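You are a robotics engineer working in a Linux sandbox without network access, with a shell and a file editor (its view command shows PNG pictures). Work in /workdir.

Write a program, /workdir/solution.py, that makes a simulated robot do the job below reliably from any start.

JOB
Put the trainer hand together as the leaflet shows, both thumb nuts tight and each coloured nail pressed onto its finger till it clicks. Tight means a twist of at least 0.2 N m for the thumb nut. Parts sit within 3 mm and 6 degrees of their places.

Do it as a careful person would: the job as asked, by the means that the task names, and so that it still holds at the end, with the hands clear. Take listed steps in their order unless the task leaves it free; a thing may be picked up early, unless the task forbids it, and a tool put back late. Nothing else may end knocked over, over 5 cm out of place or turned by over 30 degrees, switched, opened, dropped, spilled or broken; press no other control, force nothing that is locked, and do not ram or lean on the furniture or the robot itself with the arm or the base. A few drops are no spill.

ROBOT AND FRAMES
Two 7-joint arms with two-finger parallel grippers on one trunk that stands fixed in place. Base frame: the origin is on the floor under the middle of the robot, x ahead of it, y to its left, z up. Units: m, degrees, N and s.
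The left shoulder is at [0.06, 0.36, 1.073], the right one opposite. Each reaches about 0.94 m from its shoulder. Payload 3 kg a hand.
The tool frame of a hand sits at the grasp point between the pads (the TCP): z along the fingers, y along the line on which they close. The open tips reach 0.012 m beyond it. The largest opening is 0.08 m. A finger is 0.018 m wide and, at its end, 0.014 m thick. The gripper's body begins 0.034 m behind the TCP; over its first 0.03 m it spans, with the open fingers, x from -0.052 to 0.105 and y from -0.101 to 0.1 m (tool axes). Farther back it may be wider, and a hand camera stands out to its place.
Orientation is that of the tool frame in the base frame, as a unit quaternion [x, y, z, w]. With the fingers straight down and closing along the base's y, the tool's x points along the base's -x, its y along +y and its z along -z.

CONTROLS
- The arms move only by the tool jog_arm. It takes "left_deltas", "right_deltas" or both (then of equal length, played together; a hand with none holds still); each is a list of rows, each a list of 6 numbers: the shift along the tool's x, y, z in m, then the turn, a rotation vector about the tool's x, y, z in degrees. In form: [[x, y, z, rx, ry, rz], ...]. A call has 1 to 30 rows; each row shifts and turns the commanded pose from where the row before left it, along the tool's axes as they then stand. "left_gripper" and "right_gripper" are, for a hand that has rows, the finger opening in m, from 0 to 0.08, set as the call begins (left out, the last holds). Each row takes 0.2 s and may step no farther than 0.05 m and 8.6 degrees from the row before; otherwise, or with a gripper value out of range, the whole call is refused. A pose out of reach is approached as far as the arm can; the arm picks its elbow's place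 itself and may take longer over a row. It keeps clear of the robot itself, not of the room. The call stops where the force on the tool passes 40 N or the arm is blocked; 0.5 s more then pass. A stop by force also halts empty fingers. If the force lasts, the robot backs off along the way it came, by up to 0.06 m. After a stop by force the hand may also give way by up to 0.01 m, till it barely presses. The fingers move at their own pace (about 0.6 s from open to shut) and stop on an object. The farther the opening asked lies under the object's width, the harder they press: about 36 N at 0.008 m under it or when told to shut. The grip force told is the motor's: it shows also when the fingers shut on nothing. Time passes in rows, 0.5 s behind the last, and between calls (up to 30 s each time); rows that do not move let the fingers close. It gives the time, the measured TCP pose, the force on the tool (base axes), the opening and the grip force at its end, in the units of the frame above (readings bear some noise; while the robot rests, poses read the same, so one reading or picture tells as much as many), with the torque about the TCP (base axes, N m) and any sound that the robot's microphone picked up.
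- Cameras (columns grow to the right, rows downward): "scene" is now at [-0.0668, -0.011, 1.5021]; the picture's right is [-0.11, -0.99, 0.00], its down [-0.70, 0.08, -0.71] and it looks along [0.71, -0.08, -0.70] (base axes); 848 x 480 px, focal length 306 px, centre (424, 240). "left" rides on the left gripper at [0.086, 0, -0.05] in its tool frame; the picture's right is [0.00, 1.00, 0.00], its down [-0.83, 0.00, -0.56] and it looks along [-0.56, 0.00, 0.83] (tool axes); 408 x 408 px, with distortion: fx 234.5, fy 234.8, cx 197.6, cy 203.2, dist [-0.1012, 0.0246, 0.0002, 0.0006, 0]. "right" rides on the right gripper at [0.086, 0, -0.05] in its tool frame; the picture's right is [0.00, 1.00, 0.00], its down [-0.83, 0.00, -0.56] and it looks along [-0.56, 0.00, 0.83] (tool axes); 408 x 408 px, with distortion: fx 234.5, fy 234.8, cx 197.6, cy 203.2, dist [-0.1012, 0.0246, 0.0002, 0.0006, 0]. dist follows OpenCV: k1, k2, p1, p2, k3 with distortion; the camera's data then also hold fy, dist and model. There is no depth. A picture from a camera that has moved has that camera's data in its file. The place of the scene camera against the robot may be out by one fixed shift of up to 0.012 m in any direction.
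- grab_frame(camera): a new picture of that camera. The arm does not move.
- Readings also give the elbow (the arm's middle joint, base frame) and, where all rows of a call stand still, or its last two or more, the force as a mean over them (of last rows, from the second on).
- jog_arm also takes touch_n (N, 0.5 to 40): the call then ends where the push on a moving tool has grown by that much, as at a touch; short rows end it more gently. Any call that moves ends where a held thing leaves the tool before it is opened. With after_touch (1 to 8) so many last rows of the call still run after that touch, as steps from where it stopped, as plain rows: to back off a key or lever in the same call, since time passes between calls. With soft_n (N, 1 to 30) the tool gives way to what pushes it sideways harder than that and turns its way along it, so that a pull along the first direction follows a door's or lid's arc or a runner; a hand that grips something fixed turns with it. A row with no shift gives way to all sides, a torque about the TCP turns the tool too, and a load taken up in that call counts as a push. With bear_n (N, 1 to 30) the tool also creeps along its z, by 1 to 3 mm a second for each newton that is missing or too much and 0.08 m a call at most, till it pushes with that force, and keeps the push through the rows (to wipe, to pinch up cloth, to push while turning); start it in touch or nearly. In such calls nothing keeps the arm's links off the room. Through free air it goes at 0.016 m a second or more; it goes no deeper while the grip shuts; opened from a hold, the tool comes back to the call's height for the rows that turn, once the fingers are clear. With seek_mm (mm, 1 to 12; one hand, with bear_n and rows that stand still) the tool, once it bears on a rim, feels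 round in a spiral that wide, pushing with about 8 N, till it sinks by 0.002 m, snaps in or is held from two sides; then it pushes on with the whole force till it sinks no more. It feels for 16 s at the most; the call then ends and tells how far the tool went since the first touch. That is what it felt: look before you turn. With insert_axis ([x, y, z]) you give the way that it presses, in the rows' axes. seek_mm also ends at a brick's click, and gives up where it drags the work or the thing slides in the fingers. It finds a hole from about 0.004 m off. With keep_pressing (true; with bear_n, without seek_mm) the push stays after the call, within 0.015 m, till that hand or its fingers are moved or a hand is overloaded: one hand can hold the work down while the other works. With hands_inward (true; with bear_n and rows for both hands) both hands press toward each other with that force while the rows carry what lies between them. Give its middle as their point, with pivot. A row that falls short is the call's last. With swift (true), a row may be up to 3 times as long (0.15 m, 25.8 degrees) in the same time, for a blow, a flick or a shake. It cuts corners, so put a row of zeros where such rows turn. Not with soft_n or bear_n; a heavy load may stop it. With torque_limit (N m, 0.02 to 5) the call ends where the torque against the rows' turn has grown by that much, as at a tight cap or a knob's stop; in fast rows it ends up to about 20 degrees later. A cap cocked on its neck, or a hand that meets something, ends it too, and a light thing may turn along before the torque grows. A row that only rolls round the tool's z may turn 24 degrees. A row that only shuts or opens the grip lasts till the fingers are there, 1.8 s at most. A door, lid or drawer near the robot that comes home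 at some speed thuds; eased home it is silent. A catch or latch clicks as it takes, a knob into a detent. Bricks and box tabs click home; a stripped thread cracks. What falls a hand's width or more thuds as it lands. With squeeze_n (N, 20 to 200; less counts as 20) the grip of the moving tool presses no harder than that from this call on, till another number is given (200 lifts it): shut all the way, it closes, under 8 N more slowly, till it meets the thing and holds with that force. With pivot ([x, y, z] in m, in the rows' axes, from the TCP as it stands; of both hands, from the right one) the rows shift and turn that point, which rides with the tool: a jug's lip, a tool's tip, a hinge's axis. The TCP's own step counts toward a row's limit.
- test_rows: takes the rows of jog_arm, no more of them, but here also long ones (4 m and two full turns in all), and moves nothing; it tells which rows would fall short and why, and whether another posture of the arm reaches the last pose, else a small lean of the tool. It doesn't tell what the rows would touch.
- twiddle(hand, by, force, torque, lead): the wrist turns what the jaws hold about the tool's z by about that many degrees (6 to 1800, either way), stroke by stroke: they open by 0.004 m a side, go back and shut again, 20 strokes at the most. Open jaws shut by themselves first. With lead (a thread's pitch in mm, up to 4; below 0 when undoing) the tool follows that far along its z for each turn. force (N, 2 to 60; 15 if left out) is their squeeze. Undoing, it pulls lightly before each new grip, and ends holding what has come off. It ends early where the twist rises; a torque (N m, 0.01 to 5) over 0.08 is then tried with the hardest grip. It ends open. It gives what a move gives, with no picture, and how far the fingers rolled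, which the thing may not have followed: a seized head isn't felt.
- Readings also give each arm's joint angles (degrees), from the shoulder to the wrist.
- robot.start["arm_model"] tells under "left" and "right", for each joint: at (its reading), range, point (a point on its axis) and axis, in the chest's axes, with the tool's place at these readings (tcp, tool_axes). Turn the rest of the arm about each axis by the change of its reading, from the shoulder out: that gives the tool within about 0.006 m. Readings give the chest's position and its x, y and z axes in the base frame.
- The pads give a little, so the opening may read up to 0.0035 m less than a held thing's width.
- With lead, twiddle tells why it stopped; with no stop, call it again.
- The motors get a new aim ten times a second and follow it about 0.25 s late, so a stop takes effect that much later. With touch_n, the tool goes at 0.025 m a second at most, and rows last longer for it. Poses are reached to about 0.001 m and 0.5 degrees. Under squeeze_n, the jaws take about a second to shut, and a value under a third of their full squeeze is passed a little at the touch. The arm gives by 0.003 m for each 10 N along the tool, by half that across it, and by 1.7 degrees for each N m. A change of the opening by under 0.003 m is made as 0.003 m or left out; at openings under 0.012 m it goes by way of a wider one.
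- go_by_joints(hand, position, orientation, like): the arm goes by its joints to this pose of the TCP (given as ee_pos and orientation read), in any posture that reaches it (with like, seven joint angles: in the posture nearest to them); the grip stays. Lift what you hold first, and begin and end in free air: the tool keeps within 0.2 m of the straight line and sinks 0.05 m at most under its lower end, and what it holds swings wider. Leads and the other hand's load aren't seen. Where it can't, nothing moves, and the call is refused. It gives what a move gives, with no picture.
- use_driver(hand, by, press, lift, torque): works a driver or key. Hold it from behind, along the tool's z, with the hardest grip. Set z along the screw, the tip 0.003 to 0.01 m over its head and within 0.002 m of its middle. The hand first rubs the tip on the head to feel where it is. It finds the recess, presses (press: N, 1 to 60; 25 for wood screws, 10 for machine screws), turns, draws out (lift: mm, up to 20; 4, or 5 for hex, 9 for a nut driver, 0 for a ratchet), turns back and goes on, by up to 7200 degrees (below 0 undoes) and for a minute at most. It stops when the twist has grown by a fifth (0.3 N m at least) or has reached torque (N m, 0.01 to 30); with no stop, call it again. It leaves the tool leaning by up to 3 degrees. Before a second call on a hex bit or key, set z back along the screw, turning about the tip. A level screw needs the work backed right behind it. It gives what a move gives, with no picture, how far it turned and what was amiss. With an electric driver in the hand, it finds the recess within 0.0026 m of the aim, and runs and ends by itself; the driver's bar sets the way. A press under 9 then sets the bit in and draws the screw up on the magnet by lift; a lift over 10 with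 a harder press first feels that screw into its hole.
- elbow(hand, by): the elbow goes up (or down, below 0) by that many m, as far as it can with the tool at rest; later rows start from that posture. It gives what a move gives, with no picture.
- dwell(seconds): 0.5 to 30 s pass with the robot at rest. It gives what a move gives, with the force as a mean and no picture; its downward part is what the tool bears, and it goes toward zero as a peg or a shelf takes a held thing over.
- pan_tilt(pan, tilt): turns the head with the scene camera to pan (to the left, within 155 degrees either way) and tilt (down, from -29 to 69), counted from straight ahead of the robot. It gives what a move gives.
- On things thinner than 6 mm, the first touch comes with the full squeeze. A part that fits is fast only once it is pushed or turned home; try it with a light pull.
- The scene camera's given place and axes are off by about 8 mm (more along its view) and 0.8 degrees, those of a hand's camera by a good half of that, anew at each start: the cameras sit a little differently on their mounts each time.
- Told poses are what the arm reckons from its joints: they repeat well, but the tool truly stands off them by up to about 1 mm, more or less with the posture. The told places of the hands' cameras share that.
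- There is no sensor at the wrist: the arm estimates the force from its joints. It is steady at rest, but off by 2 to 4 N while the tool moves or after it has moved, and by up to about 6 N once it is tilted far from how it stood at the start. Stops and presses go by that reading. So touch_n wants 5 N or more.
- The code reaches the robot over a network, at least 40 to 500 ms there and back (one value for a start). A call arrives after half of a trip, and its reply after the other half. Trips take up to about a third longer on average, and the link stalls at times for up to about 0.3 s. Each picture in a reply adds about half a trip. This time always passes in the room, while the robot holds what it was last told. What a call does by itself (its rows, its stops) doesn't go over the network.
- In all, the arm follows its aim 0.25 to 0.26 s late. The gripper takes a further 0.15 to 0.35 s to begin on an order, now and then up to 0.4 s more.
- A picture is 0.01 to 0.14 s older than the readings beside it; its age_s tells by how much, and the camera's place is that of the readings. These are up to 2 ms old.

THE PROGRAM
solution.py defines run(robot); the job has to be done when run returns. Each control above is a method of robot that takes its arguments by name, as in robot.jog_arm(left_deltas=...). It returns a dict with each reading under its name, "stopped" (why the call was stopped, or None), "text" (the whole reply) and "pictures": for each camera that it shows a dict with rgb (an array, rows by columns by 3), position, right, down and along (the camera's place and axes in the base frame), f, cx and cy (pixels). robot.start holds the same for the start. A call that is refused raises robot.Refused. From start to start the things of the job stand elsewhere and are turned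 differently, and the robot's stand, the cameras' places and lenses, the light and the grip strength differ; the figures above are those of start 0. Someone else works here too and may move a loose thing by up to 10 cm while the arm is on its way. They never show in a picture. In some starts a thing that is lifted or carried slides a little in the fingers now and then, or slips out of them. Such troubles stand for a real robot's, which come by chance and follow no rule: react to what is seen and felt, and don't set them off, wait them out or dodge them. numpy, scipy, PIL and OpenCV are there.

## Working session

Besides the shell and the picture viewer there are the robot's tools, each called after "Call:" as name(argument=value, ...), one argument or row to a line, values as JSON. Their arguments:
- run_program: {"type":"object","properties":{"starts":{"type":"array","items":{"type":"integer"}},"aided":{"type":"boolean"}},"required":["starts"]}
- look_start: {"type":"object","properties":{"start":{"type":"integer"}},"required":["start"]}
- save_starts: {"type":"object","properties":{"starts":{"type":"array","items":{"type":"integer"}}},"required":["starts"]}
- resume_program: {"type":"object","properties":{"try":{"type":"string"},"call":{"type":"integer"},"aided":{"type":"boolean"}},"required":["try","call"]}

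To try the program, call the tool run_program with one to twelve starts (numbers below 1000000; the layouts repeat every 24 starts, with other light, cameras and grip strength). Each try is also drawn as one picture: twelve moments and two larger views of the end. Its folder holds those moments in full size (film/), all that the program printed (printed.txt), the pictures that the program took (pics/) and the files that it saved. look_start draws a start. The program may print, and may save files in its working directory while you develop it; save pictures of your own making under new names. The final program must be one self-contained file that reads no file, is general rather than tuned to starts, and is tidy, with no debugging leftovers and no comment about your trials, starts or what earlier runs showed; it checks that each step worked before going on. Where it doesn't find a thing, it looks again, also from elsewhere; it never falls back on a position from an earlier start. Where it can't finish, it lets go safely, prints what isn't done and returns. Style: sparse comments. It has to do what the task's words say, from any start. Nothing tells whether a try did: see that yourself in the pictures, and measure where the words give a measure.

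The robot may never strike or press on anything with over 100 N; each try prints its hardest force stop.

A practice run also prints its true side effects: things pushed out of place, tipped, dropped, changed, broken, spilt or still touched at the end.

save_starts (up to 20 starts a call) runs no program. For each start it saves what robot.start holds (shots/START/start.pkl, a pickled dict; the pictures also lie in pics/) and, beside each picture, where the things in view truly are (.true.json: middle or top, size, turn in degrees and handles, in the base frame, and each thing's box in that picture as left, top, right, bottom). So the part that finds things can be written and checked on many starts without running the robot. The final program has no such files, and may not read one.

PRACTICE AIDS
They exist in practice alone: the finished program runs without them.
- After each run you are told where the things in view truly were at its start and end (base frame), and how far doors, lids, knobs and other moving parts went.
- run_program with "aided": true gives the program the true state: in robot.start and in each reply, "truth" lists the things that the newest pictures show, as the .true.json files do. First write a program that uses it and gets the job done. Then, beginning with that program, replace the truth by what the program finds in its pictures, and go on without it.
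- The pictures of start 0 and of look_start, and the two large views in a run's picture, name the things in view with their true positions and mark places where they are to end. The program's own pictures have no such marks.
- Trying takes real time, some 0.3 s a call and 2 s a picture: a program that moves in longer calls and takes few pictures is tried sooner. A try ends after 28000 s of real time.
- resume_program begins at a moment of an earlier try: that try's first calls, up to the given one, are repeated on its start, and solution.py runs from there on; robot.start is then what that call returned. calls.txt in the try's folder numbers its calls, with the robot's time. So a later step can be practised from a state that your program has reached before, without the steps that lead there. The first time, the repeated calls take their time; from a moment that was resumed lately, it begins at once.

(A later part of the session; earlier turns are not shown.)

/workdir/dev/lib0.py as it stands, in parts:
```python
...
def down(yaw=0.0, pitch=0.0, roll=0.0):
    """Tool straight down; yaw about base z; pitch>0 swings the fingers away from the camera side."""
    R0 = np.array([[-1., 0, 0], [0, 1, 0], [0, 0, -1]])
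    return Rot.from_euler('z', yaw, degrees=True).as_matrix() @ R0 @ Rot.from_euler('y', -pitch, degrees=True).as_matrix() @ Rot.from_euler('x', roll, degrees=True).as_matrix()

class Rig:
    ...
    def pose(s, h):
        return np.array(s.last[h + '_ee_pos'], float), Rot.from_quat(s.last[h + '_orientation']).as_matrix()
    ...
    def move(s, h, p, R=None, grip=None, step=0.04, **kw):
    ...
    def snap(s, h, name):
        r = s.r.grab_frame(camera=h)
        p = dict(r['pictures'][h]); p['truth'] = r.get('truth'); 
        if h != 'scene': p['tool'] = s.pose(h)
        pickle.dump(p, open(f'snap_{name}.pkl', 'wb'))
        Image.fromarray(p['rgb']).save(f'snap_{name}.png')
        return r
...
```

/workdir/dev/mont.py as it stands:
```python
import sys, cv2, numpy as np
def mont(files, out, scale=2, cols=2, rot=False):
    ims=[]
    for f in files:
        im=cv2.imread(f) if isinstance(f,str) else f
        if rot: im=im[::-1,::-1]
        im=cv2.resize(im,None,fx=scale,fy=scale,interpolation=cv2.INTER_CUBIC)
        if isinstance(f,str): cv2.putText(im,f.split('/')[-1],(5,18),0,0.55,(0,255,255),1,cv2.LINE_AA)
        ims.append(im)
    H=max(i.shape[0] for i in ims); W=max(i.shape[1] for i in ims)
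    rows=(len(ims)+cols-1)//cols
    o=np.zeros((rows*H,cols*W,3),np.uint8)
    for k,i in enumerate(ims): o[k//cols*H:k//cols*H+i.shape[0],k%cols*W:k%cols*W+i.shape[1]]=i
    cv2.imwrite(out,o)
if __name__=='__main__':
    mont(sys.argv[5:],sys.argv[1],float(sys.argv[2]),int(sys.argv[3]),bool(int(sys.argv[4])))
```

```bash
cd /workdir; cat tab.py; python3 tab.py | head -150; ls shots/0 shots/0/pics runs/007_start0; cat shots/0/pics/000_scene.true.json | head -c 5000
```

```text
import json,glob,pickle
for s in range(24):
    d={}
    for f in glob.glob(f'shots/{s}/pics/*.true.json'):
        for t in json.load(open(f))['things']:
            d[(t['name'],tuple(t['centre']))]=t
    st=pickle.load(open(f'shots/{s}/start.pkl','rb'))
    print('---',s,st['left_ee_pos'],st['right_ee_pos'],st['chest position'],st['head pan, tilt'])
    for k in sorted(d):
        t=d[k]; print('  %-22s'%t['name'],t['centre'],t['size'],t['yaw'],t['tilt'],t['foot_top_z'])
--- 0 [0.5511, 0.1332, 1.0441] [0.4526, -0.2747, 1.047] [-0.0001, 0.0001, 1.073] [-6.5, 44.4]
  hand cushion           [0.88, 0.118, 0.76] [0.056, 0.11, 0.01] -90.0 0 [0.755, 0.765]
  purple trainer nail    [0.679, -0.33, 0.763] [0.016, 0.03, 0.006] -89.0 0 [0.76, 0.766]
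  red trainer nail       [0.68, -0.43, 0.763] [0.016, 0.03, 0.006] -89.0 0 [0.76, 0.766]
  teal trainer nail      [0.678, -0.23, 0.763] [0.016, 0.03, 0.006] -89.0 0 [0.76, 0.766]
  thumb nut              [0.724, 0.145, 0.755] [0.026, 0.026, 0.014] -45.0 0 [0.748, 0.762]
  thumb nut              [0.789, 0.288, 0.755] [0.026, 0.026, 0.014] 94.0 0 [0.748, 0.762]
  trainer hand back      [0.878, 0.308, 0.76] [0.096, 0.113, 0.011] -90.0 0 [0.755, 0.766]
  trainer hand base      [0.79, -0.049, 0.777] [0.2, 0.22, 0.074] -101.0 0 [0.74, 0.814]
  trainer long finger    [0.788, -0.278, 0.763] [0.018, 0.103, 0.015] -89.0 0 [0.755, 0.77]
  trainer medium finger  [0.789, -0.428, 0.763] [0.018, 0.089, 0.015] -89.0 0 [0.755, 0.77]
  trainer medium finger  [0.831, -0.223, 0.76] [0.018, 0.089, 0.015] -110.0 6 [0.748, 0.772]
  trainer palm           [0.878, 0.207, 0.766] [0.096, 0.113, 0.022] -90.0 0 [0.755, 0.776]
  trainer short finger   [0.787, -0.328, 0.762] [0.018, 0.073, 0.015] -89.0 0 [0.755, 0.77]
  trainer thumb          [0.788, -0.378, 0.762] [0.021, 0.075, 0.015] -89.0 0 [0.755, 0.77]
  wrist cuff             [0.715, 0.314, 0.755] [0.06, 0.028, 0.021] 169.0 8 [0.74, 0.769]
  yellow trainer nail    [0.678, -0.28, 0.763] [0.016, 0.03, 0.006] -89.0 0 [0.76, 0.766]
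--- 1 [0.6784, 0.1445, 1.0189] [0.5889, -0.2862, 1.0355] [-0.0001, 0.0, 1.0731] [4.1, 42.8]
  hand cushion           [0.83, 0.218, 0.76] [0.056, 0.11, 0.01] -90.0 0 [0.755, 0.765]
  purple trainer nail    [0.703, -0.277, 0.763] [0.016, 0.03, 0.006] -86.0 0 [0.76, 0.766]
  red trainer nail       [0.709, -0.377, 0.763] [0.016, 0.03, 0.006] -86.0 0 [0.76, 0.766]
  teal trainer nail      [0.697, -0.178, 0.763] [0.016, 0.03, 0.006] -86.0 0 [0.76, 0.766]
  thumb nut              [0.675, 0.465, 0.749] [0.026, 0.026, 0.014] 34.0 13 [0.738, 0.76]
  thumb nut              [0.713, 0.294, 0.755] [0.026, 0.026, 0.014] 84.0 0 [0.748, 0.762]
  trainer hand back      [0.828, 0.408, 0.76] [0.096, 0.113, 0.011] -90.0 0 [0.755, 0.766]
  trainer hand base      [0.738, 0.029, 0.777] [0.2, 0.22, 0.074] -70.0 0 [0.74, 0.814]
  trainer long finger    [0.809, -0.22, 0.763] [0.018, 0.103, 0.015] -86.0 0 [0.755, 0.77]
  trainer medium finger  [0.818, -0.37, 0.763] [0.018, 0.089, 0.015] -86.0 0 [0.755, 0.77]
  trainer medium finger  [0.877, -0.295, 0.756] [0.018, 0.089, 0.015] 11.0 0 [0.748, 0.763]
  trainer palm           [0.828, 0.307, 0.766] [0.096, 0.113, 0.022] -90.0 0 [0.755, 0.776]
  trainer short finger   [0.811, -0.27, 0.762] [0.018, 0.073, 0.015] -86.0 0 [0.755, 0.77]
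  trainer thumb          [0.814, -0.32, 0.762] [0.021, 0.075, 0.015] -86.0 0 [0.755, 0.77]
  wrist cuff             [0.716, 0.373, 0.758] [0.06, 0.028, 0.021] 81.0 0 [0.748, 0.769]
  yellow trainer nail    [0.7, -0.227, 0.763] [0.016, 0.03, 0.006] -86.0 0 [0.76, 0.766]
--- 2 [0.5288, 0.1108, 1.0878] [0.4806, -0.325, 1.0357] [-0.0001, 0.0, 1.0729] [-3.7, 44.2]
  hand cushion           [0.827, 0.192, 0.76] [0.056, 0.11, 0.01] -93.0 0 [0.755, 0.765]
  purple trainer nail    [0.701, -0.31, 0.763] [0.016, 0.03, 0.006] -90.0 0 [0.76, 0.766]
  red trainer nail       [0.701, -0.41, 0.763] [0.016, 0.03, 0.006] -90.0 0 [0.76, 0.766]
  teal trainer nail      [0.701, -0.21, 0.763] [0.016, 0.03, 0.006] -90.0 0 [0.76, 0.766]
  thumb nut              [0.713, 0.205, 0.755] [0.026, 0.026, 0.014] 0.0 0 [0.748, 0.762]
  thumb nut              [0.717, 0.267, 0.755] [0.026, 0.026, 0.014] 34.0 0 [0.748, 0.762]
  trainer hand back      [0.835, 0.382, 0.76] [0.096, 0.113, 0.011] -93.0 0 [0.755, 0.766]
  trainer hand base      [0.768, -0.022, 0.777] [0.2, 0.22, 0.074] -92.0 0 [0.74, 0.814]
  trainer long finger    [0.811, -0.26, 0.763] [0.018, 0.103, 0.015] -90.0 0 [0.755, 0.77]
  trainer medium finger  [0.638, -0.36, 0.748] [0.018, 0.089, 0.015] -5.0 0 [0.74, 0.755]
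  trainer medium finger  [0.777, -0.152, 0.749] [0.018, 0.089, 0.015] 178.0 90 [0.74, 0.758]
  trainer palm           [0.83, 0.281, 0.766] [0.096, 0.113, 0.022] -93.0 0 [0.755, 0.776]
  trainer short finger   [0.809, -0.31, 0.762] [0.018, 0.073, 0.015] -90.0 0 [0.755, 0.77]
  trainer thumb          [0.81, -0.36, 0.762] [0.021, 0.075, 0.015] -90.0 0 [0.755, 0.77]
  wrist cuff             [0.659, 0.373, 0.755] [0.06, 0.028, 0.021] 127.0 8 [0.74, 0.769]
  yellow trainer nail    [0.701, -0.26, 0.763] [0.016, 0.03, 0.006] -90.0 0 [0.76, 0.766]
--- 3 [0.6207, 0.1756, 1.0289] [0.527, -0.4385, 1.0471] [-0.0001, 0.0002, 1.0731] [-2.8, 41.9]
  hand cushion           [0.808, 0.113, 0.76] [0.056, 0.11, 0.01] -85.0 0 [0.755, 0.765]
  purple trainer nail    [0.701, -0.36, 0.763] [0.016, 0.03, 0.006] -90.0 0 [0.76, 0.766]
  red trainer nail       [0.701, -0.46, 0.763] [0.016, 0.03, 0.006] -90.0 0 [0.76, 0.766]
  teal trainer nail      [0.701, -0.26, 0.763] [0.016, 0.03, 0.006] -90.0 0 [0.76, 0.766]
  thumb nut              [0.652, 0.209, 0.755] [0.026, 0.026, 0.014] -172.0 0 [0.748, 0.762]
  thumb nut              [0.675, 0.16, 0.755] [0.026, 0.026, 0.014] -49.0 0 [0.748, 0.762]
  trainer hand back      [0.79, 0.303, 0.76] [0.096, 0.113, 0.011] -85.0 0 [0.755, 0.766]
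  trainer hand base      [0.785, -0.062, 0.777] [0.2, 0.22, 0.074] -89.0 0 [0.74, 0.814]
  trainer long finger    [0.811, -0.31, 0.763] [0.018, 0.103, 0.015] -90.0 0 [0.755, 0.77]
  trainer medium finger  [0.644, -0.395, 0.749] [0.018, 0.089, 0.015] -85.0 90 [0.74, 0.758]
  trainer medium finger  [0.803, -0.249, 0.763] [0.018, 0.089, 0.015] -119.0 0 [0.755, 0.77]
  trainer palm           [0.799, 0.202, 0.766] [0.096, 0.113, 0.022] -85.0 0 [0.755, 0.776]
  trainer short finger   [0.809, -0.36, 0.762] [0.018, 0.073, 0.015] -90.0 0 [0.755, 0.77]
  trainer thumb          [0.81, -0.41, 0.762] [0.021, 0.075, 0.015] -90.0 0 [0.755, 0.77]
  wrist cuff             [0.668, 0.307, 0.758] [0.06, 0.028, 0.021] 61.0 0 [0.748, 0.769]
  yellow trainer nail    [0.701, -0.31, 0.763] [0.016, 0.03, 0.006] -90.0 0 [0.76, 0.766]
--- 4 [0.4808, 0.0652, 0.9992] [0.5235, -0.3876, 1.0168] [0.0001, -0.0, 1.0732] [-3.2, 42.5]
  hand cushion           [0.812, 0.105, 0.76] [0.056, 0.11, 0.01] -95.0 0 [0.755, 0.765]
  purple trainer nail    [0.708, -0.362, 0.763] [0.016, 0.03, 0.006] -91.0 0 [0.76, 0.766]
  red trainer nail       [0.706, -0.462, 0.763] [0.016, 0.03, 0.006] -91.0 0 [0.76, 0.766]
  teal trainer nail      [0.71, -0.262, 0.763] [0.016, 0.03, 0.006] -91.0 0 [0.76, 0.766]
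  thumb nut              [0.686, 0.244, 0.755] [0.026, 0.026, 0.014] -8.0 0 [0.748, 0.762]
  thumb nut              [0.72, 0.159, 0.755] [0.026, 0.026, 0.014] -9.0 0 [0.748, 0.762]
  trainer hand back      [0.828, 0.295, 0.76] [0.096, 0.113, 0.011] -95.0 0 [0.755, 0.766]
  trainer hand base      [0.766, -0.093, 0.777] [0.2, 0.22, 0.074] -91.0 0 [0.74, 0.814]
  trainer long finger    [0.818, -0.314, 0.763] [0.018, 0.103, 0.015] -91.0 0 [0.755, 0.77]
  trainer medium finger  [0.814, -0.464, 0.763] [0.018, 0.089, 0.015] -91.0 0 [0.755, 0.77]
  trainer medium finger  [0.815, -0.266, 0.763] [0.018, 0.089, 0.015] 69.0 0 [0.755, 0.77]
  trainer palm           [0.819, 0.194, 0.766] [0.096, 0.113, 0.022] -95.0 0 [0.755, 0.776]
  trainer short finger   [0.816, -0.364, 0.762] [0.018, 0.073, 0.015] -91.0 0 [0.755, 0.77]
  trainer thumb          [0.815, -0.414, 0.762] [0.021, 0.075, 0.015] -91.0 0 [0.755, 0.77]
  wrist cuff             [0.674, 0.359, 0.755] [0.06, 0.028, 0.021] 75.0 8 [0.74, 0.769]
  yellow trainer nail    [0.709, -0.312, 0.763] [0.016, 0.03, 0.006] -91.0 0 [0.76, 0.766]
--- 5 [0.6403, 0.2022, 1.0253] [0.3157, -0.6932, 1.0096] [0.0001, 0.0, 1.073] [0.8, 42.7]
  blue trainer nail      [0.713, -0.367, 0.763] [0.016, 0.03, 0.006] -89.0 0 [0.76, 0.766]
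  hand cushion           [0.839, 0.196, 0.76] [0.056, 0.11, 0.01] -86.0 0 [0.755, 0.765]
  purple trainer nail    [0.713, -0.317, 0.763] [0.016, 0.03, 0.006] -89.0 0 [0.76, 0.766]
  teal trainer nail      [0.712, -0.217, 0.763] [0.016, 0.03, 0.006] -89.0 0 [0.76, 0.766]
  thumb nut              [0.677, 0.259, 0.755] [0.026, 0.026, 0.014] -152.0 0 [0.748, 0.762]
  thumb nut              [0.73, 0.285, 0.755] [0.026, 0.026, 0.014] 157.0 0 [0.748, 0.762]
  trainer hand back      [0.823, 0.386, 0.76] [0.096, 0.113, 0.011] -86.0 0 [0.755, 0.766]
  trainer hand base      [0.734, -0.016, 0.777] [0.2, 0.22, 0.074] -71.0 0 [0.74, 0.814]
  trainer long finger    [0.822, -0.266, 0.763] [0.018, 0.103, 0.015] -89.0 0 [0.755, 0.77]
  trainer medium finger  [0.644, -0.366, 0.748] [0.018, 0.089, 0.015] 177.0 0 [0.74, 0.755]
  trainer medium finger  [0.903, -0.334, 0.756] [0.018, 0.089, 0.015] -154.0 0 [0.748, 0.763]
  trainer palm           [0.831, 0.285, 0.766] [0.096, 0.113, 0.022] -86.0 0 [0.755, 0.776]
  trainer short finger   [0.82, -0.341, 0.763] [0.018, 0.073, 0.015] 88.0 0 [0.755, 0.77]
  trainer thumb          [0.798, -0.416, 0.761] [0.021, 0.075, 0.015] -26.0 18 [0.746, 0.776]
  wrist cuff             [0.681, 0.379, 0.758] [0.06, 0.028, 0.021] 91.0 0 [0.748, 0.769]
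  yellow trainer nail    [0.712, -0.267, 0.763] [0.016, 0.03, 0.006] -89.0 0 [0.76, 0.766]
--- 6 [0.5306, 0.0926, 1.0448] [0.5007, -0.361, 1.0227] [0.0001, -0.0001, 1.0729] [-2.8, 42.4]
  hand cushion           [0.837, 0.165, 0.76] [0.056, 0.11, 0.01] -87.0 0 [0.755, 0.765]
  purple trainer nail    [0.701, -0.31, 0.763] [0.016, 0.03, 0.006] -90.0 0 [0.76, 0.766]
  red trainer nail       [0.701, -0.41, 0.763] [0.016, 0.03, 0.006] -90.0 0 [0.76, 0.766]
  teal trainer nail      [0.701, -0.21, 0.763] [0.016, 0.03, 0.006] -90.0 0 [0.76, 0.766]
  thumb nut              [0.66, 0.248, 0.749] [0.026, 0.026, 0.014] -176.0 14 [0.739, 0.759]
  thumb nut              [0.708, 0.288, 0.755] [0.026, 0.026, 0.014] 151.0 0 [0.748, 0.762]
  trainer hand back      [0.825, 0.355, 0.76] [0.096, 0.113, 0.011] -87.0 0 [0.755, 0.766]
  trainer hand base      [0.768, -0.025, 0.777] [0.2, 0.22, 0.074] -82.0 0 [0.74, 0.814]
  trainer long finger    [0.797, -0.256, 0.763] [0.018, 0.103, 0.015] 104.0 0 [0.755, 0.77]
  trainer medium finger  [0.796, -0.416, 0.763] [0.018, 0.089, 0.015] -81.0 0 [0.755, 0.77]
  trainer medium finger  [0.81, -0.21, 0.763] [0.018, 0.089, 0.015] -90.0 0 [0.755, 0.77]
  trainer palm           [0.83, 0.254, 0.766] [0.096, 0.113, 0.022] -87.0 0 [0.755, 0.776]
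  trainer short finger   [0.758, -0.33, 0.756] [0.018, 0.073, 0.015] 166.0 0 [0.748, 0.763]
  trainer thumb          [0.639, -0.411, 0.748] [0.021, 0.075, 0.015] 144.0 0 [0.74, 0.755]
  wrist cuff             [0.653, 0.334, 0.755] [0.06, 0.028, 0.021] -2.0 8 [0.74, 0.769]
  yellow trainer nail    [0.701, -0.26, 0.763] [0.016, 0.03, 0.006] -90.0 0 [0.76, 0.766]
--- 7 [0.4797, 0.0736, 1.0419] [0.4423, -0.2625, 1.0796] [-0.0, 0.0001, 1.0731] [0.8, 43.5]
  hand cushion           [0.82, 0.152, 0.76] [0.056, 0.11, 0.01] -90.0 0 [0.755, 0.765]
  purple trainer nail    [0.636, -0.31, 0.763] [0.016, 0.03, 0.006] -92.0 0 [0.76, 0.766]
  red trainer nail       [0.634, -0.41, 0.763] [0.016, 0.03, 0.006] -92.0 0 [0.76, 0.766]
  teal trainer nail      [0.639, -0.21, 0.763] [0.016, 0.03, 0.006] -92.0 0 [0.76, 0.766]
  thumb nut              [0.659, 0.374, 0.755] [0.026, 0.026, 0.014] -87.0 0 [0.748, 0.762]
  thumb nut              [0.708, 0.174, 0.755] [0.026, 0.026, 0.014] -66.0 0 [0.748, 0.762]
  trainer hand back      [0.819, 0.343, 0.76] [0.096, 0.113, 0.011] -90.0 0 [0.755, 0.766]
  trainer hand base      [0.742, -0.022, 0.777] [0.2, 0.22, 0.074] -99.0 0 [0.74, 0.814]
  trainer long finger    [0.747, -0.263, 0.763] [0.018, 0.103, 0.015] -92.0 0 [0.755, 0.77]
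  trainer medium finger  [0.742, -0.413, 0.763] [0.018, 0.089, 0.015] -92.0 0 [0.755, 0.77]
  trainer medium finger  [0.775, -0.168, 0.748] [0.018, 0.089, 0.015] -88.0 0 [0.74, 0.755]
  trainer palm           [0.819, 0.242, 0.766] [0.096, 0.113, 0.022] -90.0 0 [0.755, 0.776]
  trainer short finger   [0.744, -0.313, 0.762] [0.018, 0.073, 0.015] -92.0 0 [0.755, 0.77]
  trainer thumb          [0.743, -0.363, 0.762] [0.021, 0.075, 0.015] -92.0 0 [0.755, 0.77]
  wrist cuff             [0.609, 0.288, 0.75] [0.06, 0.028, 0.021] -86.0 180 [0.74, 0.761]
  yellow trainer nail    [0.638, -0.26, 0.763] [0.016, 0.03, 0.006] -92.0 0 [0.76, 0.766]
--- 8 [0.4072, 0.0537, 1.0782] [0.59, -0.3527, 1.0498] [-0.0001, 0.0, 1.0729] [-4.9, 42.7]
  hand cushion           [0.842, 0.147, 0.76] [0.056, 0.11, 0.01] -89.0 0 [0.755, 0.765]
  purple trainer nail    [0.701, -0.31, 0.763] [0.016, 0.03, 0.006] -90.0 0 [0.76, 0.766]
  red trainer nail       [0.701, -0.41, 0.763] [0.016, 0.03, 0.006] -90.0 0 [0.76, 0.766]
  teal trainer nail      [0.701, -0.21, 0.763] [0.016, 0.03, 0.006] -90.0 0 [0.76, 0.766]
  thumb nut              [0.654, 0.198, 0.747] [0.026, 0.026, 0.014] -149.0 0 [0.74, 0.754]
  thumb nut              [0.748, 0.305, 0.755] [0.026, 0.026, 0.014] -135.0 0 [0.748, 0.762]
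  trainer hand back      [0.837, 0.337, 0.76] [0.096, 0.113, 0.011] -89.0 0 [0.755, 0.766]
  trainer hand base      [0.756, -0.026, 0.777] [0.2, 0.22, 0.074] -80.0 0 [0.74, 0.814]
  trainer long finger    [0.796, -0.274, 0.763] [0.018, 0.103, 0.015] 85.0 0 [0.755, 0.77]
  trainer medium finger  [0.651, -0.33, 0.748] [0.018, 0.089, 0.015] 7.0 0 [0.74, 0.755]
  trainer medium finger  [0.91, -0.393, 0.752] [0.018, 0.089, 0.015] 163.0 17 [0.738, 0.765]
  trainer palm           [0.839, 0.236, 0.766] [0.096, 0.113, 0.022] -89.0 0 [0.755, 0.776]
  trainer short finger   [0.811, -0.319, 0.762] [0.018, 0.073, 0.015] 89.0 0 [0.755, 0.77]
runs/007_start0:
calls.txt
film
film.png
pics
printed.txt
snap_fin0.pkl
snap_fin0.png
snap_fin1.pkl
snap_fin1.png
snap_fin2.pkl
snap_fin2.png
snap_fin3.pkl
snap_fin3.png
snap_finown.pkl
snap_finown.png
snap_finown2.pkl
snap_finown2.png
snap_nail0.pkl
snap_nail0.png
snap_nail1.pkl
snap_nail1.png
snap_nail2.pkl
snap_nail2.png
snap_nail3.pkl
snap_nail3.png
snap_nailown.pkl
snap_nailown.png
snap_nailown2.pkl
snap_nailown2.png
snap_thumb0.pkl
snap_thumb0.png
snap_thumb1.pkl
snap_thumb1.png
snap_thumb2.pkl
snap_thumb2.png
snap_thumb3.pkl
snap_thumb3.png
snap_thumbown.pkl
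snap_thumbown.png
snap_thumbown2.pkl
snap_thumbown2.png
solution.py
tool_fin0.pkl
tool_fin1.pkl
tool_fin2.pkl
tool_fin3.pkl
tool_nail0.pkl
tool_nail1.pkl
tool_nail2.pkl
tool_nail3.pkl
tool_thumb0.pkl
tool_thumb1.pkl
tool_thumb2.pkl
tool_thumb3.pkl

shots/0:
pics
start.pkl

shots/0/pics:
000_left.json
000_left.png
000_left.true.json
000_right.json
000_right.png
000_right.true.json
000_scene.json
000_scene.png
000_scene.true.json
{"time_s": 0.0, "things": [{"name": "trainer hand base", "centre": [0.79, -0.049, 0.777], "size": [0.2, 0.22, 0.074], "yaw": -101.0, "tilt": 0, "foot_top_z": [0.74, 0.814], "box": [370, 196, 431, 249]}, {"name": "hand cushion", "centre": [0.88, 0.118, 0.76], "size": [0.056, 0.11, 0.01], "yaw": -90.0, "tilt": 0, "foot_top_z": [0.755, 0.765], "box": [349, 201, 364, 222]}, {"name": "trainer palm", "centre": [0.878, 0.207, 0.766], "size": [0.096, 0.113, 0.022], "yaw": -90.0, "tilt": 0, "foot_top_z": [0.755, 0.776], "box": [319, 200, 345, 224]}, {"name": "trainer hand back", "centre": [0.878, 0.308, 0.76], "size": [0.096, 0.113, 0.011], "yaw": -90.0, "tilt": 0, "foot_top_z": [0.755, 0.766], "box": [291, 205, 318, 226]}, {"name": "wrist cuff", "centre": [0.715, 0.314, 0.755], "size": [0.06, 0.028, 0.021], "yaw": 169.0, "tilt": 8, "foot_top_z": [0.74, 0.769], "box": [289, 238, 304, 257]}, {"name": "trainer thumb", "centre": [0.788, -0.378, 0.762], "size": [0.021, 0.075, 0.015], "yaw": -89.0, "tilt": 0, "foot_top_z": [0.755, 0.77]}, {"name": "trainer medium finger", "centre": [0.831, -0.223, 0.76], "size": [0.018, 0.089, 0.015], "yaw": -110.0, "tilt": 6, "foot_top_z": [0.748, 0.772], "box": [444, 206, 451, 220]}, {"name": "trainer long finger", "centre": [0.788, -0.278, 0.763], "size": [0.018, 0.103, 0.015], "yaw": -89.0, "tilt": 0, "foot_top_z": [0.755,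 0.77], "box": [460, 209, 469, 228]}, {"name": "trainer medium finger", "centre": [0.789, -0.428, 0.763], "size": [0.018, 0.089, 0.015], "yaw": -89.0, "tilt": 0, "foot_top_z": [0.755, 0.77], "box": [498, 210, 509, 223]}, {"name": "trainer short finger", "centre": [0.787, -0.328, 0.762], "size": [0.018, 0.073, 0.015], "yaw": -89.0, "tilt": 0, "foot_top_z": [0.755, 0.77], "box": [473, 212, 482, 225]}, {"name": "thumb nut", "centre": [0.724, 0.145, 0.755], "size": [0.026, 0.026, 0.014], "yaw": -45.0, "tilt": 0, "foot_top_z": [0.748, 0.762], "box": [344, 237, 352, 244]}, {"name": "thumb nut", "centre": [0.789, 0.288, 0.755], "size": [0.026, 0.026, 0.014], "yaw": 94.0, "tilt": 0, "foot_top_z": [0.748, 0.762], "box": [303, 228, 312, 235]}, {"name": "purple trainer nail", "centre": [0.679, -0.33, 0.763], "size": [0.016, 0.03, 0.006], "yaw": -89.0, "tilt": 0, "foot_top_z": [0.76, 0.766]}, {"name": "red trainer nail", "centre": [0.68, -0.43, 0.763], "size": [0.016, 0.03, 0.006], "yaw": -89.0, "tilt": 0, "foot_top_z": [0.76, 0.766]}, {"name": "teal trainer nail", "centre": [0.678, -0.23, 0.763], "size": [0.016, 0.03, 0.006], "yaw": -89.0, "tilt": 0, "foot_top_z": [0.76, 0.766]}, {"name": "yellow trainer nail", "centre": [0.678, -0.28, 0.763], "size": [0.016, 0.03, 0.006], "yaw": -89.0, "tilt": 0, "foot_top_z": [0.76, 0.766]}]}Traceback (most recent call last):
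  File "/workdir/tab.py", line 10, in <module>
    t=d[k]; print('  %-22s'%t['name'],t['centre'],t['size'],t['yaw'],t['tilt'],t['foot_top_z'])
            ~~~~~^^^^^^^^^^^^^^^^^^^^^^^^^^^^^^^^^^^^^^^^^^^^^^^^^^^^^^^^^^^^^^^^^^^^^^^^^^^^^^
BrokenPipeError: [Errno 32] Broken pipe
```

View /workdir/start0/pics/000_scene.png

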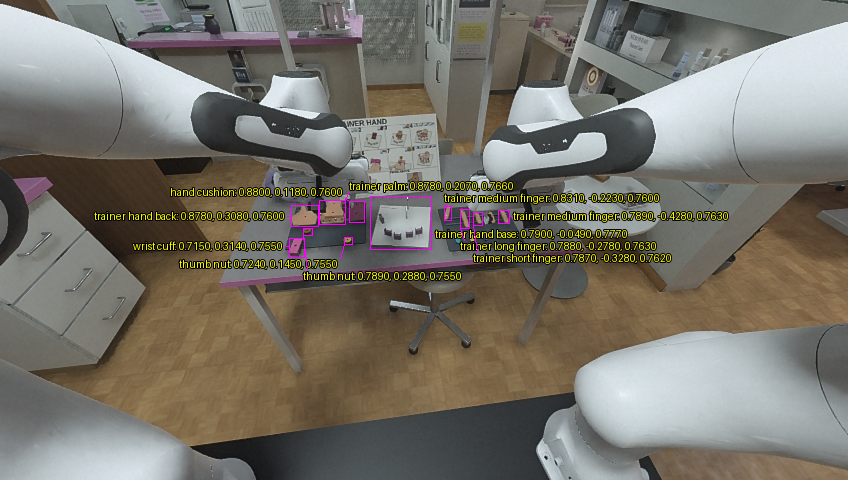

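```bash
cd /workdir; ls runs/005_start0/*.png | wc -l; ls runs/005_start0/ | head -100 | tr '\n' ' '; python3 dev/mont.py pics/a.png 1.5 3 1 runs/005_start0/snap_L4.png runs/005_start0/snap_L12.png runs/005_start0/snap_L21.png runs/005_start0/snap_R14.png runs/007_start0/snap_fin1.png runs/007_start0/snap_nail1.png; python3 tab.py | grep -E "^---|base" 
```

```text
40
calls.txt film film.png pics printed.txt snap_L0.pkl snap_L0.png snap_L1.pkl snap_L1.png snap_L10.pkl snap_L10.png snap_L12.pkl snap_L12.png snap_L13.pkl snap_L13.png snap_L14.pkl snap_L14.png snap_L16.pkl snap_L16.png snap_L17.pkl snap_L17.png snap_L18.pkl snap_L18.png snap_L19.pkl snap_L19.png snap_L2.pkl snap_L2.png snap_L20.pkl snap_L20.png snap_L21.pkl snap_L21.png snap_L22.pkl snap_L22.png snap_L24.pkl snap_L24.png snap_L25.pkl snap_L25.png snap_L26.pkl snap_L26.png snap_L3.pkl snap_L3.png snap_L4.pkl snap_L4.png snap_L5.pkl snap_L5.png snap_L8.pkl snap_L8.png snap_R0.pkl snap_R0.png snap_R1.pkl snap_R1.png snap_R11.pkl snap_R11.png snap_R12.pkl snap_R12.png snap_R13.pkl snap_R13.png snap_R14.pkl snap_R14.png snap_R15.pkl snap_R15.png snap_R16.pkl snap_R16.png snap_R17.pkl snap_R17.png snap_R18.pkl snap_R18.png snap_R2.pkl snap_R2.png snap_R3.pkl snap_R3.png snap_R4.pkl snap_R4.png snap_R6.pkl snap_R6.png snap_R7.pkl snap_R7.png snap_R8.pkl snap_R8.png snap_R9.pkl snap_R9.png snap_after.pkl snap_after.png solution.py --- 0 [0.5511, 0.1332, 1.0441] [0.4526, -0.2747, 1.047] [-0.0001, 0.0001, 1.073] [-6.5, 44.4]
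  trainer hand base      [0.79, -0.049, 0.777] [0.2, 0.22, 0.074] -101.0 0 [0.74, 0.814]
--- 1 [0.6784, 0.1445, 1.0189] [0.5889, -0.2862, 1.0355] [-0.0001, 0.0, 1.0731] [4.1, 42.8]
  trainer hand base      [0.738, 0.029, 0.777] [0.2, 0.22, 0.074] -70.0 0 [0.74, 0.814]
--- 2 [0.5288, 0.1108, 1.0878] [0.4806, -0.325, 1.0357] [-0.0001, 0.0, 1.0729] [-3.7, 44.2]
  trainer hand base      [0.768, -0.022, 0.777] [0.2, 0.22, 0.074] -92.0 0 [0.74, 0.814]
--- 3 [0.6207, 0.1756, 1.0289] [0.527, -0.4385, 1.0471] [-0.0001, 0.0002, 1.0731] [-2.8, 41.9]
  trainer hand base      [0.785, -0.062, 0.777] [0.2, 0.22, 0.074] -89.0 0 [0.74, 0.814]
--- 4 [0.4808, 0.0652, 0.9992] [0.5235, -0.3876, 1.0168] [0.0001, -0.0, 1.0732] [-3.2, 42.5]
  trainer hand base      [0.766, -0.093, 0.777] [0.2, 0.22, 0.074] -91.0 0 [0.74, 0.814]
--- 5 [0.6403, 0.2022, 1.0253] [0.3157, -0.6932, 1.0096] [0.0001, 0.0, 1.073] [0.8, 42.7]
  trainer hand base      [0.734, -0.016, 0.777] [0.2, 0.22, 0.074] -71.0 0 [0.74, 0.814]
--- 6 [0.5306, 0.0926, 1.0448] [0.5007, -0.361, 1.0227] [0.0001, -0.0001, 1.0729] [-2.8, 42.4]
  trainer hand base      [0.768, -0.025, 0.777] [0.2, 0.22, 0.074] -82.0 0 [0.74, 0.814]
--- 7 [0.4797, 0.0736, 1.0419] [0.4423, -0.2625, 1.0796] [-0.0, 0.0001, 1.0731] [0.8, 43.5]
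  trainer hand base      [0.742, -0.022, 0.777] [0.2, 0.22, 0.074] -99.0 0 [0.74, 0.814]
--- 8 [0.4072, 0.0537, 1.0782] [0.59, -0.3527, 1.0498] [-0.0001, 0.0, 1.0729] [-4.9, 42.7]
  trainer hand base      [0.756, -0.026, 0.777] [0.2, 0.22, 0.074] -80.0 0 [0.74, 0.814]
--- 9 [0.5308, 0.136, 0.9979] [0.5646, -0.2503, 0.9917] [-0.0001, 0.0, 1.0729] [5.9, 42.4]
  trainer hand base      [0.752, 0.114, 0.777] [0.2, 0.22, 0.074] -88.0 0 [0.74, 0.814]
--- 10 [0.4174, 0.5817, 1.0844] [0.6102, -0.3345, 1.039] [0.0002, -0.0001, 1.0728] [3.3, 44.9]
  trainer hand base      [0.779, -0.02, 0.777] [0.2, 0.22, 0.074] -89.0 0 [0.74, 0.814]
--- 11 [0.5659, 0.1879, 1.0241] [0.5676, -0.2695, 1.0339] [0.0001, 0.0001, 1.0729] [3.9, 44.7]
  trainer hand base      [0.762, 0.028, 0.777] [0.2, 0.22, 0.074] -111.0 0 [0.74, 0.814]
--- 12 [0.6218, 0.1465, 1.0726] [0.5381, -0.2953, 0.9958] [-0.0001, 0.0001, 1.0729] [-0.4, 42.5]
  trainer hand base      [0.747, 0.007, 0.777] [0.2, 0.22, 0.074] -92.0 0 [0.74, 0.814]
--- 13 [0.5427, 0.1669, 1.0815] [0.4678, -0.2273, 1.0532] [0.0002, 0.0001, 1.0729] [-0.6, 42.2]
  trainer hand base      [0.739, 0.034, 0.777] [0.2, 0.22, 0.074] -91.0 0 [0.74, 0.814]
--- 14 [0.4819, 0.0551, 0.9952] [0.3785, -0.3483, 1.0973] [0.0002, -0.0002, 1.073] [-7.5, 44.0]
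  trainer hand base      [0.747, -0.119, 0.777] [0.2, 0.22, 0.074] -93.0 0 [0.74, 0.814]
--- 15 [0.605, 0.1058, 1.0594] [0.5615, -0.2638, 1.0756] [0.0002, -0.0, 1.073] [-0.2, 42.8]
  trainer hand base      [0.782, -0.001, 0.777] [0.2, 0.22, 0.074] -90.0 0 [0.74, 0.814]
--- 16 [0.5115, 0.1177, 1.073] [0.5145, -0.2699, 1.0235] [0.0001, -0.0003, 1.0732] [-0.2, 43.4]
  trainer hand base      [0.748, -0.017, 0.777] [0.2, 0.22, 0.074] -95.0 0 [0.74, 0.814]
--- 17 [0.5605, 0.2368, 1.0499] [0.6022, -0.3036, 1.0345] [0.0001, -0.0, 1.0728] [0.5, 43.2]
  trainer hand base      [0.758, 0.087, 0.777] [0.2, 0.22, 0.074] 91.0 0 [0.74, 0.814]
--- 18 [0.5654, 0.1723, 1.0927] [0.6052, -0.3183, 1.0411] [0.0001, 0.0, 1.0731] [-3.9, 43.5]
  trainer hand base      [0.763, -0.021, 0.777] [0.2, 0.22, 0.074] -88.0 0 [0.74, 0.814]
--- 19 [0.6527, 0.1996, 1.077] [0.5694, -0.3552, 1.0677] [-0.0001, 0.0001, 1.073] [-0.7, 42.6]
  trainer hand base      [0.778, -0.013, 0.777] [0.2, 0.22, 0.074] 6.0 0 [0.74, 0.814]
--- 20 [0.4815, 0.0593, 1.0248] [0.5236, -0.3444, 1.0224] [-0.0001, -0.0001, 1.073] [-8.8, 45.1]
  trainer hand base      [0.769, -0.083, 0.777] [0.2, 0.22, 0.074] -78.0 0 [0.74, 0.814]
--- 21 [0.5738, 0.1911, 1.0438] [0.47, -0.231, 1.0117] [-0.0, 0.0001, 1.0731] [-0.5, 44.7]
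  trainer hand base      [0.742, 0.026, 0.777] [0.2, 0.22, 0.074] -91.0 0 [0.74, 0.814]
--- 22 [0.6397, 0.1788, 1.0604] [0.4491, -0.3048, 1.0383] [-0.0001, 0.0, 1.0731] [5.3, 45.7]
  trainer hand base      [0.774, -0.008, 0.777] [0.2, 0.22, 0.074] -101.0 0 [0.74, 0.814]
--- 23 [0.654, 0.114, 1.0304] [0.5104, -0.2689, 1.0152] [-0.0, 0.0, 1.0731] [1.5, 43.2]
  trainer hand base      [0.77, -0.011, 0.777] [0.2, 0.22, 0.074] -175.0 0 [0.74, 0.814]
```

View /workdir/pics/a.png

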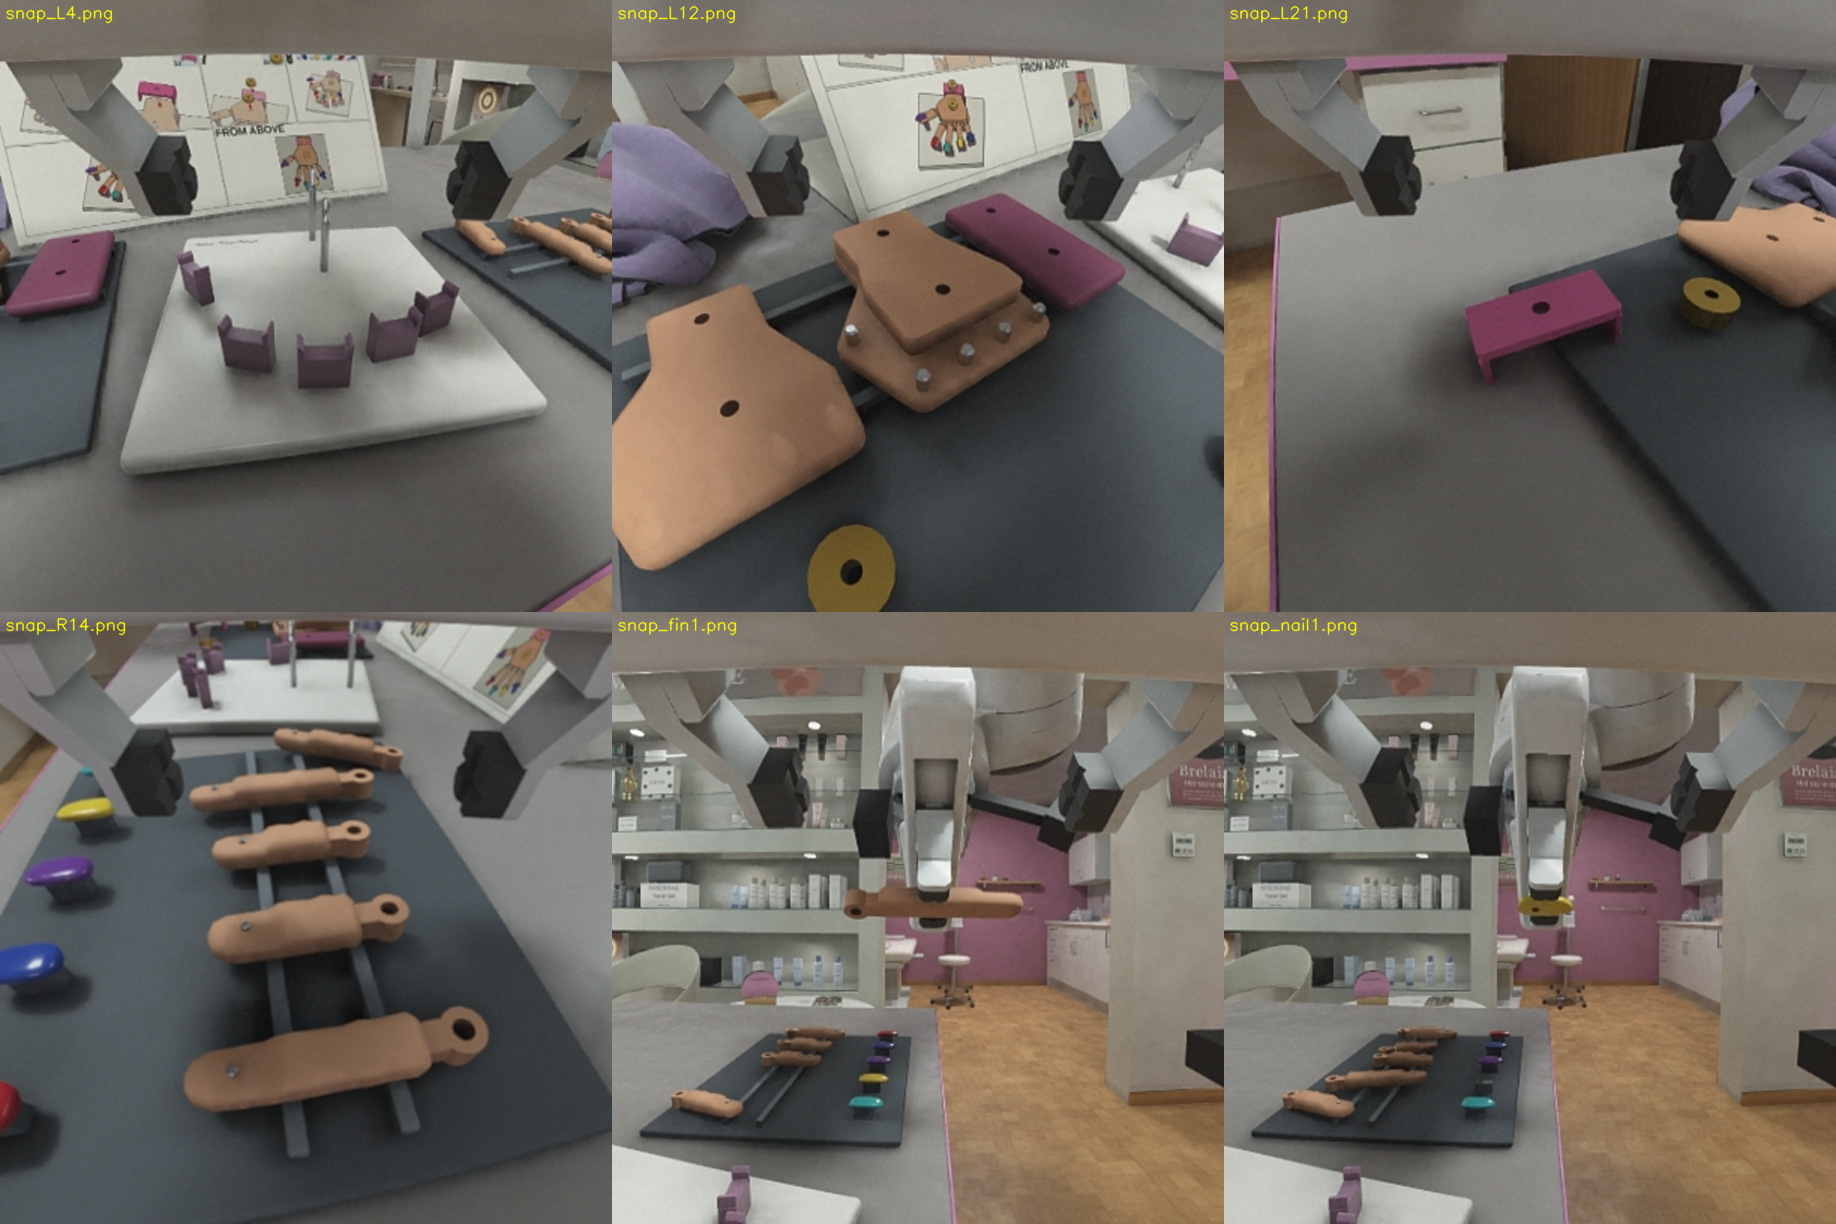

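```bash
cd /workdir; cat > dev/e5.py <<'EOF'
def thing(r,name):
    return [t for t in r['truth'] if t['name']==name]
def run(robot):
    g=Rig(robot); h='right'
    print(type(robot.start['truth']))
    b=thing(robot.start,'trainer hand base')[0]; print(b)
    def W(p,b):
        a=np.radians(b['yaw']); R=Rot.from_euler('z',a).as_matrix()
        return np.array([b['centre'][0],b['centre'][1],0.74])+R@((np.array(p)+[12.5,31,0])/1000)
    def show(tag):
        r=robot.grab_frame(camera='scene'); print(tag,thing(r,'trainer hand base')); return thing(r,'trainer hand base')[0]
    g.move('left',[0.5,0.4,1.0],down())
    R=down(b['yaw']-7+180)
    p=W((-20.8,-109.3,31),b)
    g.move(h,p+[0,0,0.1],R,grip=0.03)
    g.move(h,p,R,touch_n=10)
    r=robot.dwell(seconds=1); print(r['right_force'],r['right_ft_torque'])
    g.move(h,p,R,grip=0.0); g.move(h,p,R)
    r=robot.dwell(seconds=1); print(r['right_force'],r['right_ft_torque'])
    g.move(h,p+[0,0,0.01],R,step=0.004)
    r=robot.dwell(seconds=1); print(r['right_force'],r['right_ft_torque']); show('up10')
    g.move(h,p+[0,0,0.03],R,step=0.004)
    r=robot.dwell(seconds=1); print(r['right_force'],r['right_ft_torque']); show('up30')
    g.snap(h,'up30')
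    g.move(h,p+[0,0,0.0005],R,step=0.004); show('down')
    g.move(h,p+[-0.1,0,0.0005],R,step=0.01); 
    r=robot.dwell(seconds=1); print(r['right_force'],r['right_ft_torque']); b=show('dragged')
    c=np.array([b['centre'][0],b['centre'][1],p[2]]); q=p+[-0.1,0,0.0005]
    for k in range(1,5):
        D=Rot.from_euler('z',10*k,degrees=True).as_matrix()
        g.move(h,c+D@(q-c),D@R,step=0.005); show(k)
    p,R=g.pose(h)
    g.move(h,p,R,grip=0.03); g.move(h,p+[0,0,0.1],R); show('end')
EOF
cat dev/lib0.py dev/e5.py > solution.py
```

```text
(no output)
```

Call:
run_program(
  starts=[0],
  aided=true,
)

```text
start 0: the program ran to its end; ended at 40 s after 30 calls; force stops 1, the hardest at 40 N; side effects: none; picture: runs/008_start0/film.png
truly, at the start (base frame, m): trainer hand base middle [0.79, -0.049, 0.777], turned -101.0 degrees; hand cushion middle [0.88, 0.118, 0.76], turned -90.0 degrees; trainer palm middle [0.878, 0.207, 0.766], turned -90.0 degrees; trainer hand back middle [0.878, 0.308, 0.76], turned -90.0 degrees; wrist cuff middle [0.715, 0.314, 0.755], turned 169.0 degrees; trainer thumb middle [0.788, -0.378, 0.762], turned -89.0 degrees; trainer medium finger middle [0.831, -0.223, 0.76], turned -110.0 degrees; trainer long finger middle [0.788, -0.278, 0.763], turned -89.0 degrees; trainer medium finger middle [0.789, -0.428, 0.763], turned -89.0 degrees; trainer short finger middle [0.787, -0.328, 0.762], turned -89.0 degrees; thumb nut middle [0.724, 0.145, 0.755], turned -45.0 degrees; thumb nut middle [0.789, 0.288, 0.755], turned 94.0 degrees; purple trainer nail middle [0.679, -0.33, 0.763], turned -89.0 degrees; red trainer nail middle [0.68, -0.43, 0.763], turned -89.0 degrees; teal trainer nail middle [0.678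, -0.23, 0.763], turned -89.0 degrees; yellow trainer nail middle [0.678, -0.28, 0.763], turned -89.0 degrees
truly, at the end (base frame, m): trainer hand base middle [0.686, -0.067, 0.776], turned -89.0 degrees; hand cushion middle [0.88, 0.118, 0.76], turned -90.0 degrees; trainer palm middle [0.878, 0.207, 0.766], turned -90.0 degrees; trainer hand back middle [0.878, 0.308, 0.76], turned -90.0 degrees; wrist cuff middle [0.715, 0.314, 0.755], turned 169.0 degrees; trainer thumb middle [0.788, -0.378, 0.762], turned -89.0 degrees; trainer medium finger middle [0.831, -0.223, 0.76], turned -110.0 degrees; trainer long finger middle [0.788, -0.278, 0.763], turned -89.0 degrees; trainer medium finger middle [0.789, -0.428, 0.763], turned -89.0 degrees; trainer short finger middle [0.787, -0.328, 0.762], turned -89.0 degrees; thumb nut middle [0.724, 0.145, 0.755], turned -45.0 degrees; thumb nut middle [0.789, 0.288, 0.755], turned 94.0 degrees; teal trainer nail middle [0.678, -0.23, 0.763], turned -89.0 degrees; yellow trainer nail middle [0.678, -0.28, 0.763], turned -89.0 degrees; pink mailer front wall middle [0.717, -0.03, 0.576], turned to 0.0 degrees (shut 90.0, open 0.0); pink mailer right front ear middle [0.718, -0.145, 0.576], turned to -0.0 degrees (shut 90.0, open 0.0)
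truly, parts that move: pink mailer front wall turns from 90 (shut) to 0 (open) degrees: 0 at the start, 0 to 0 on the way, 0 at the end; pink mailer left front ear turns from 90 (shut) to 0 (open) degrees: -0 at the start, -0 to -0 on the way, -0 at the end; pink mailer right front ear turns from 90 (shut) to 0 (open) degrees: -0 at the start, -0 to -0 on the way, -0 at the end
ilt': 2, 'foot_top_z': [0.74, 0.823]}]
right to [ 0.7147 -0.0259  0.801 ] err [ 0.6 -0.3  4.5] ang 0.51 F [-0.3, 0.9, -11.4] gap 0.0125 t 20.4 pics []
[0.8, 2.7, -10.8] [-0.03, 0.7, 0.02]
up30 [{'name': 'trainer hand base', 'centre': [0.79, -0.049, 0.796], 'size': [0.2, 0.22, 0.074], 'yaw': -101.0, 'tilt': 11, 'foot_top_z': [0.739, 0.853]}]
right to [ 0.7147 -0.0259  0.7715] err [-0.3  0.1  1.3] ang 0.91 F [-1.4, 1.7, -8.1] gap 0.01 t 25.1 pics []
down [{'name': 'trainer hand base', 'centre': [0.789, -0.049, 0.777], 'size': [0.2, 0.22, 0.074], 'yaw': -101.0, 'tilt': 0, 'foot_top_z': [0.74, 0.814]}]
right to [ 0.6147 -0.0259  0.7715] err [ 2.  -1.1  1.7] ang 0.41 F [3.1, -1.3, -4.1] gap 0.01 t 28.2 pics []
[2.8, -0.9, -4.6] [0.18, -0.37, -0.06]
dragged [{'name': 'trainer hand base', 'centre': [0.691, -0.049, 0.777], 'size': [0.2, 0.22, 0.074], 'yaw': -101.0, 'tilt': 0, 'foot_top_z': [0.74, 0.814]}]
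right to [ 0.6119 -0.0395  0.7715] err [-1.9  1.5  1.7] ang 0.94 F [-4.2, 3.1, 0.6] gap 0.011 t 31.4 pics []
1 [{'name': 'trainer hand base', 'centre': [0.686, -0.053, 0.777], 'size': [0.2, 0.22, 0.074], 'yaw': -95.0, 'tilt': 0, 'foot_top_z': [0.74, 0.815]}]
right to [ 0.6114 -0.0534  0.7715] err [-1.   1.4 -0.7] ang 0.44 F [-5.7, 5.8, -1.4] gap 0.0126 t 33.1 pics []
2 [{'name': 'trainer hand base', 'centre': [0.688, -0.058, 0.776], 'size': [0.2, 0.22, 0.074], 'yaw': -90.0, 'tilt': 1, 'foot_top_z': [0.738, 0.815]}]
right to [ 0.6134 -0.0671  0.7715] err [-5.5  5.5 -0.5] ang 0.82 F [-19.7, 11.9, 0.4] gap 0.0154 t 34.9 pics []
3 [{'name': 'trainer hand base', 'centre': [0.685, -0.063, 0.776], 'size': [0.2, 0.22, 0.074], 'yaw': -88.0, 'tilt': 1, 'foot_top_z': [0.738, 0.815]}]
stopped stopped in row 5 (right hand): the force on the tool passed its limit at 40 N (the readings are from after the stop); the commanded pose is now the measured one
right to [ 0.6177 -0.0803  0.7715] err [-7.5  6.9 -0.6] ang 4.4 F [-1.1, 0.0, 0.0] gap 0.0132 t 36.6 pics []
4 [{'name': 'trainer hand base', 'centre': [0.687, -0.067, 0.776], 'size': [0.2, 0.22, 0.074], 'yaw': -89.0, 'tilt': 1, 'foot_top_z': [0.738, 0.815]}]
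right to [ 0.6102 -0.0734  0.7709] err [ 0.2 -0.4  0.9] ang 0.26 F [-1.0, 0.0, -0.8] gap 0.0301 t 38.6 pics []
right to [ 0.6102 -0.0734  0.8709] err [ 1.3  1.1 -1.5] ang 0.71 F [-2.0, -0.5, -0.3] gap 0.0301 t 39.9 pics []
end [{'name': 'trainer hand base', 'centre': [0.686, -0.067, 0.776], 'size': [0.2, 0.22, 0.074], 'yaw': -89.0, 'tilt': 1, 'foot_top_z': [0.738, 0.815]}]
```

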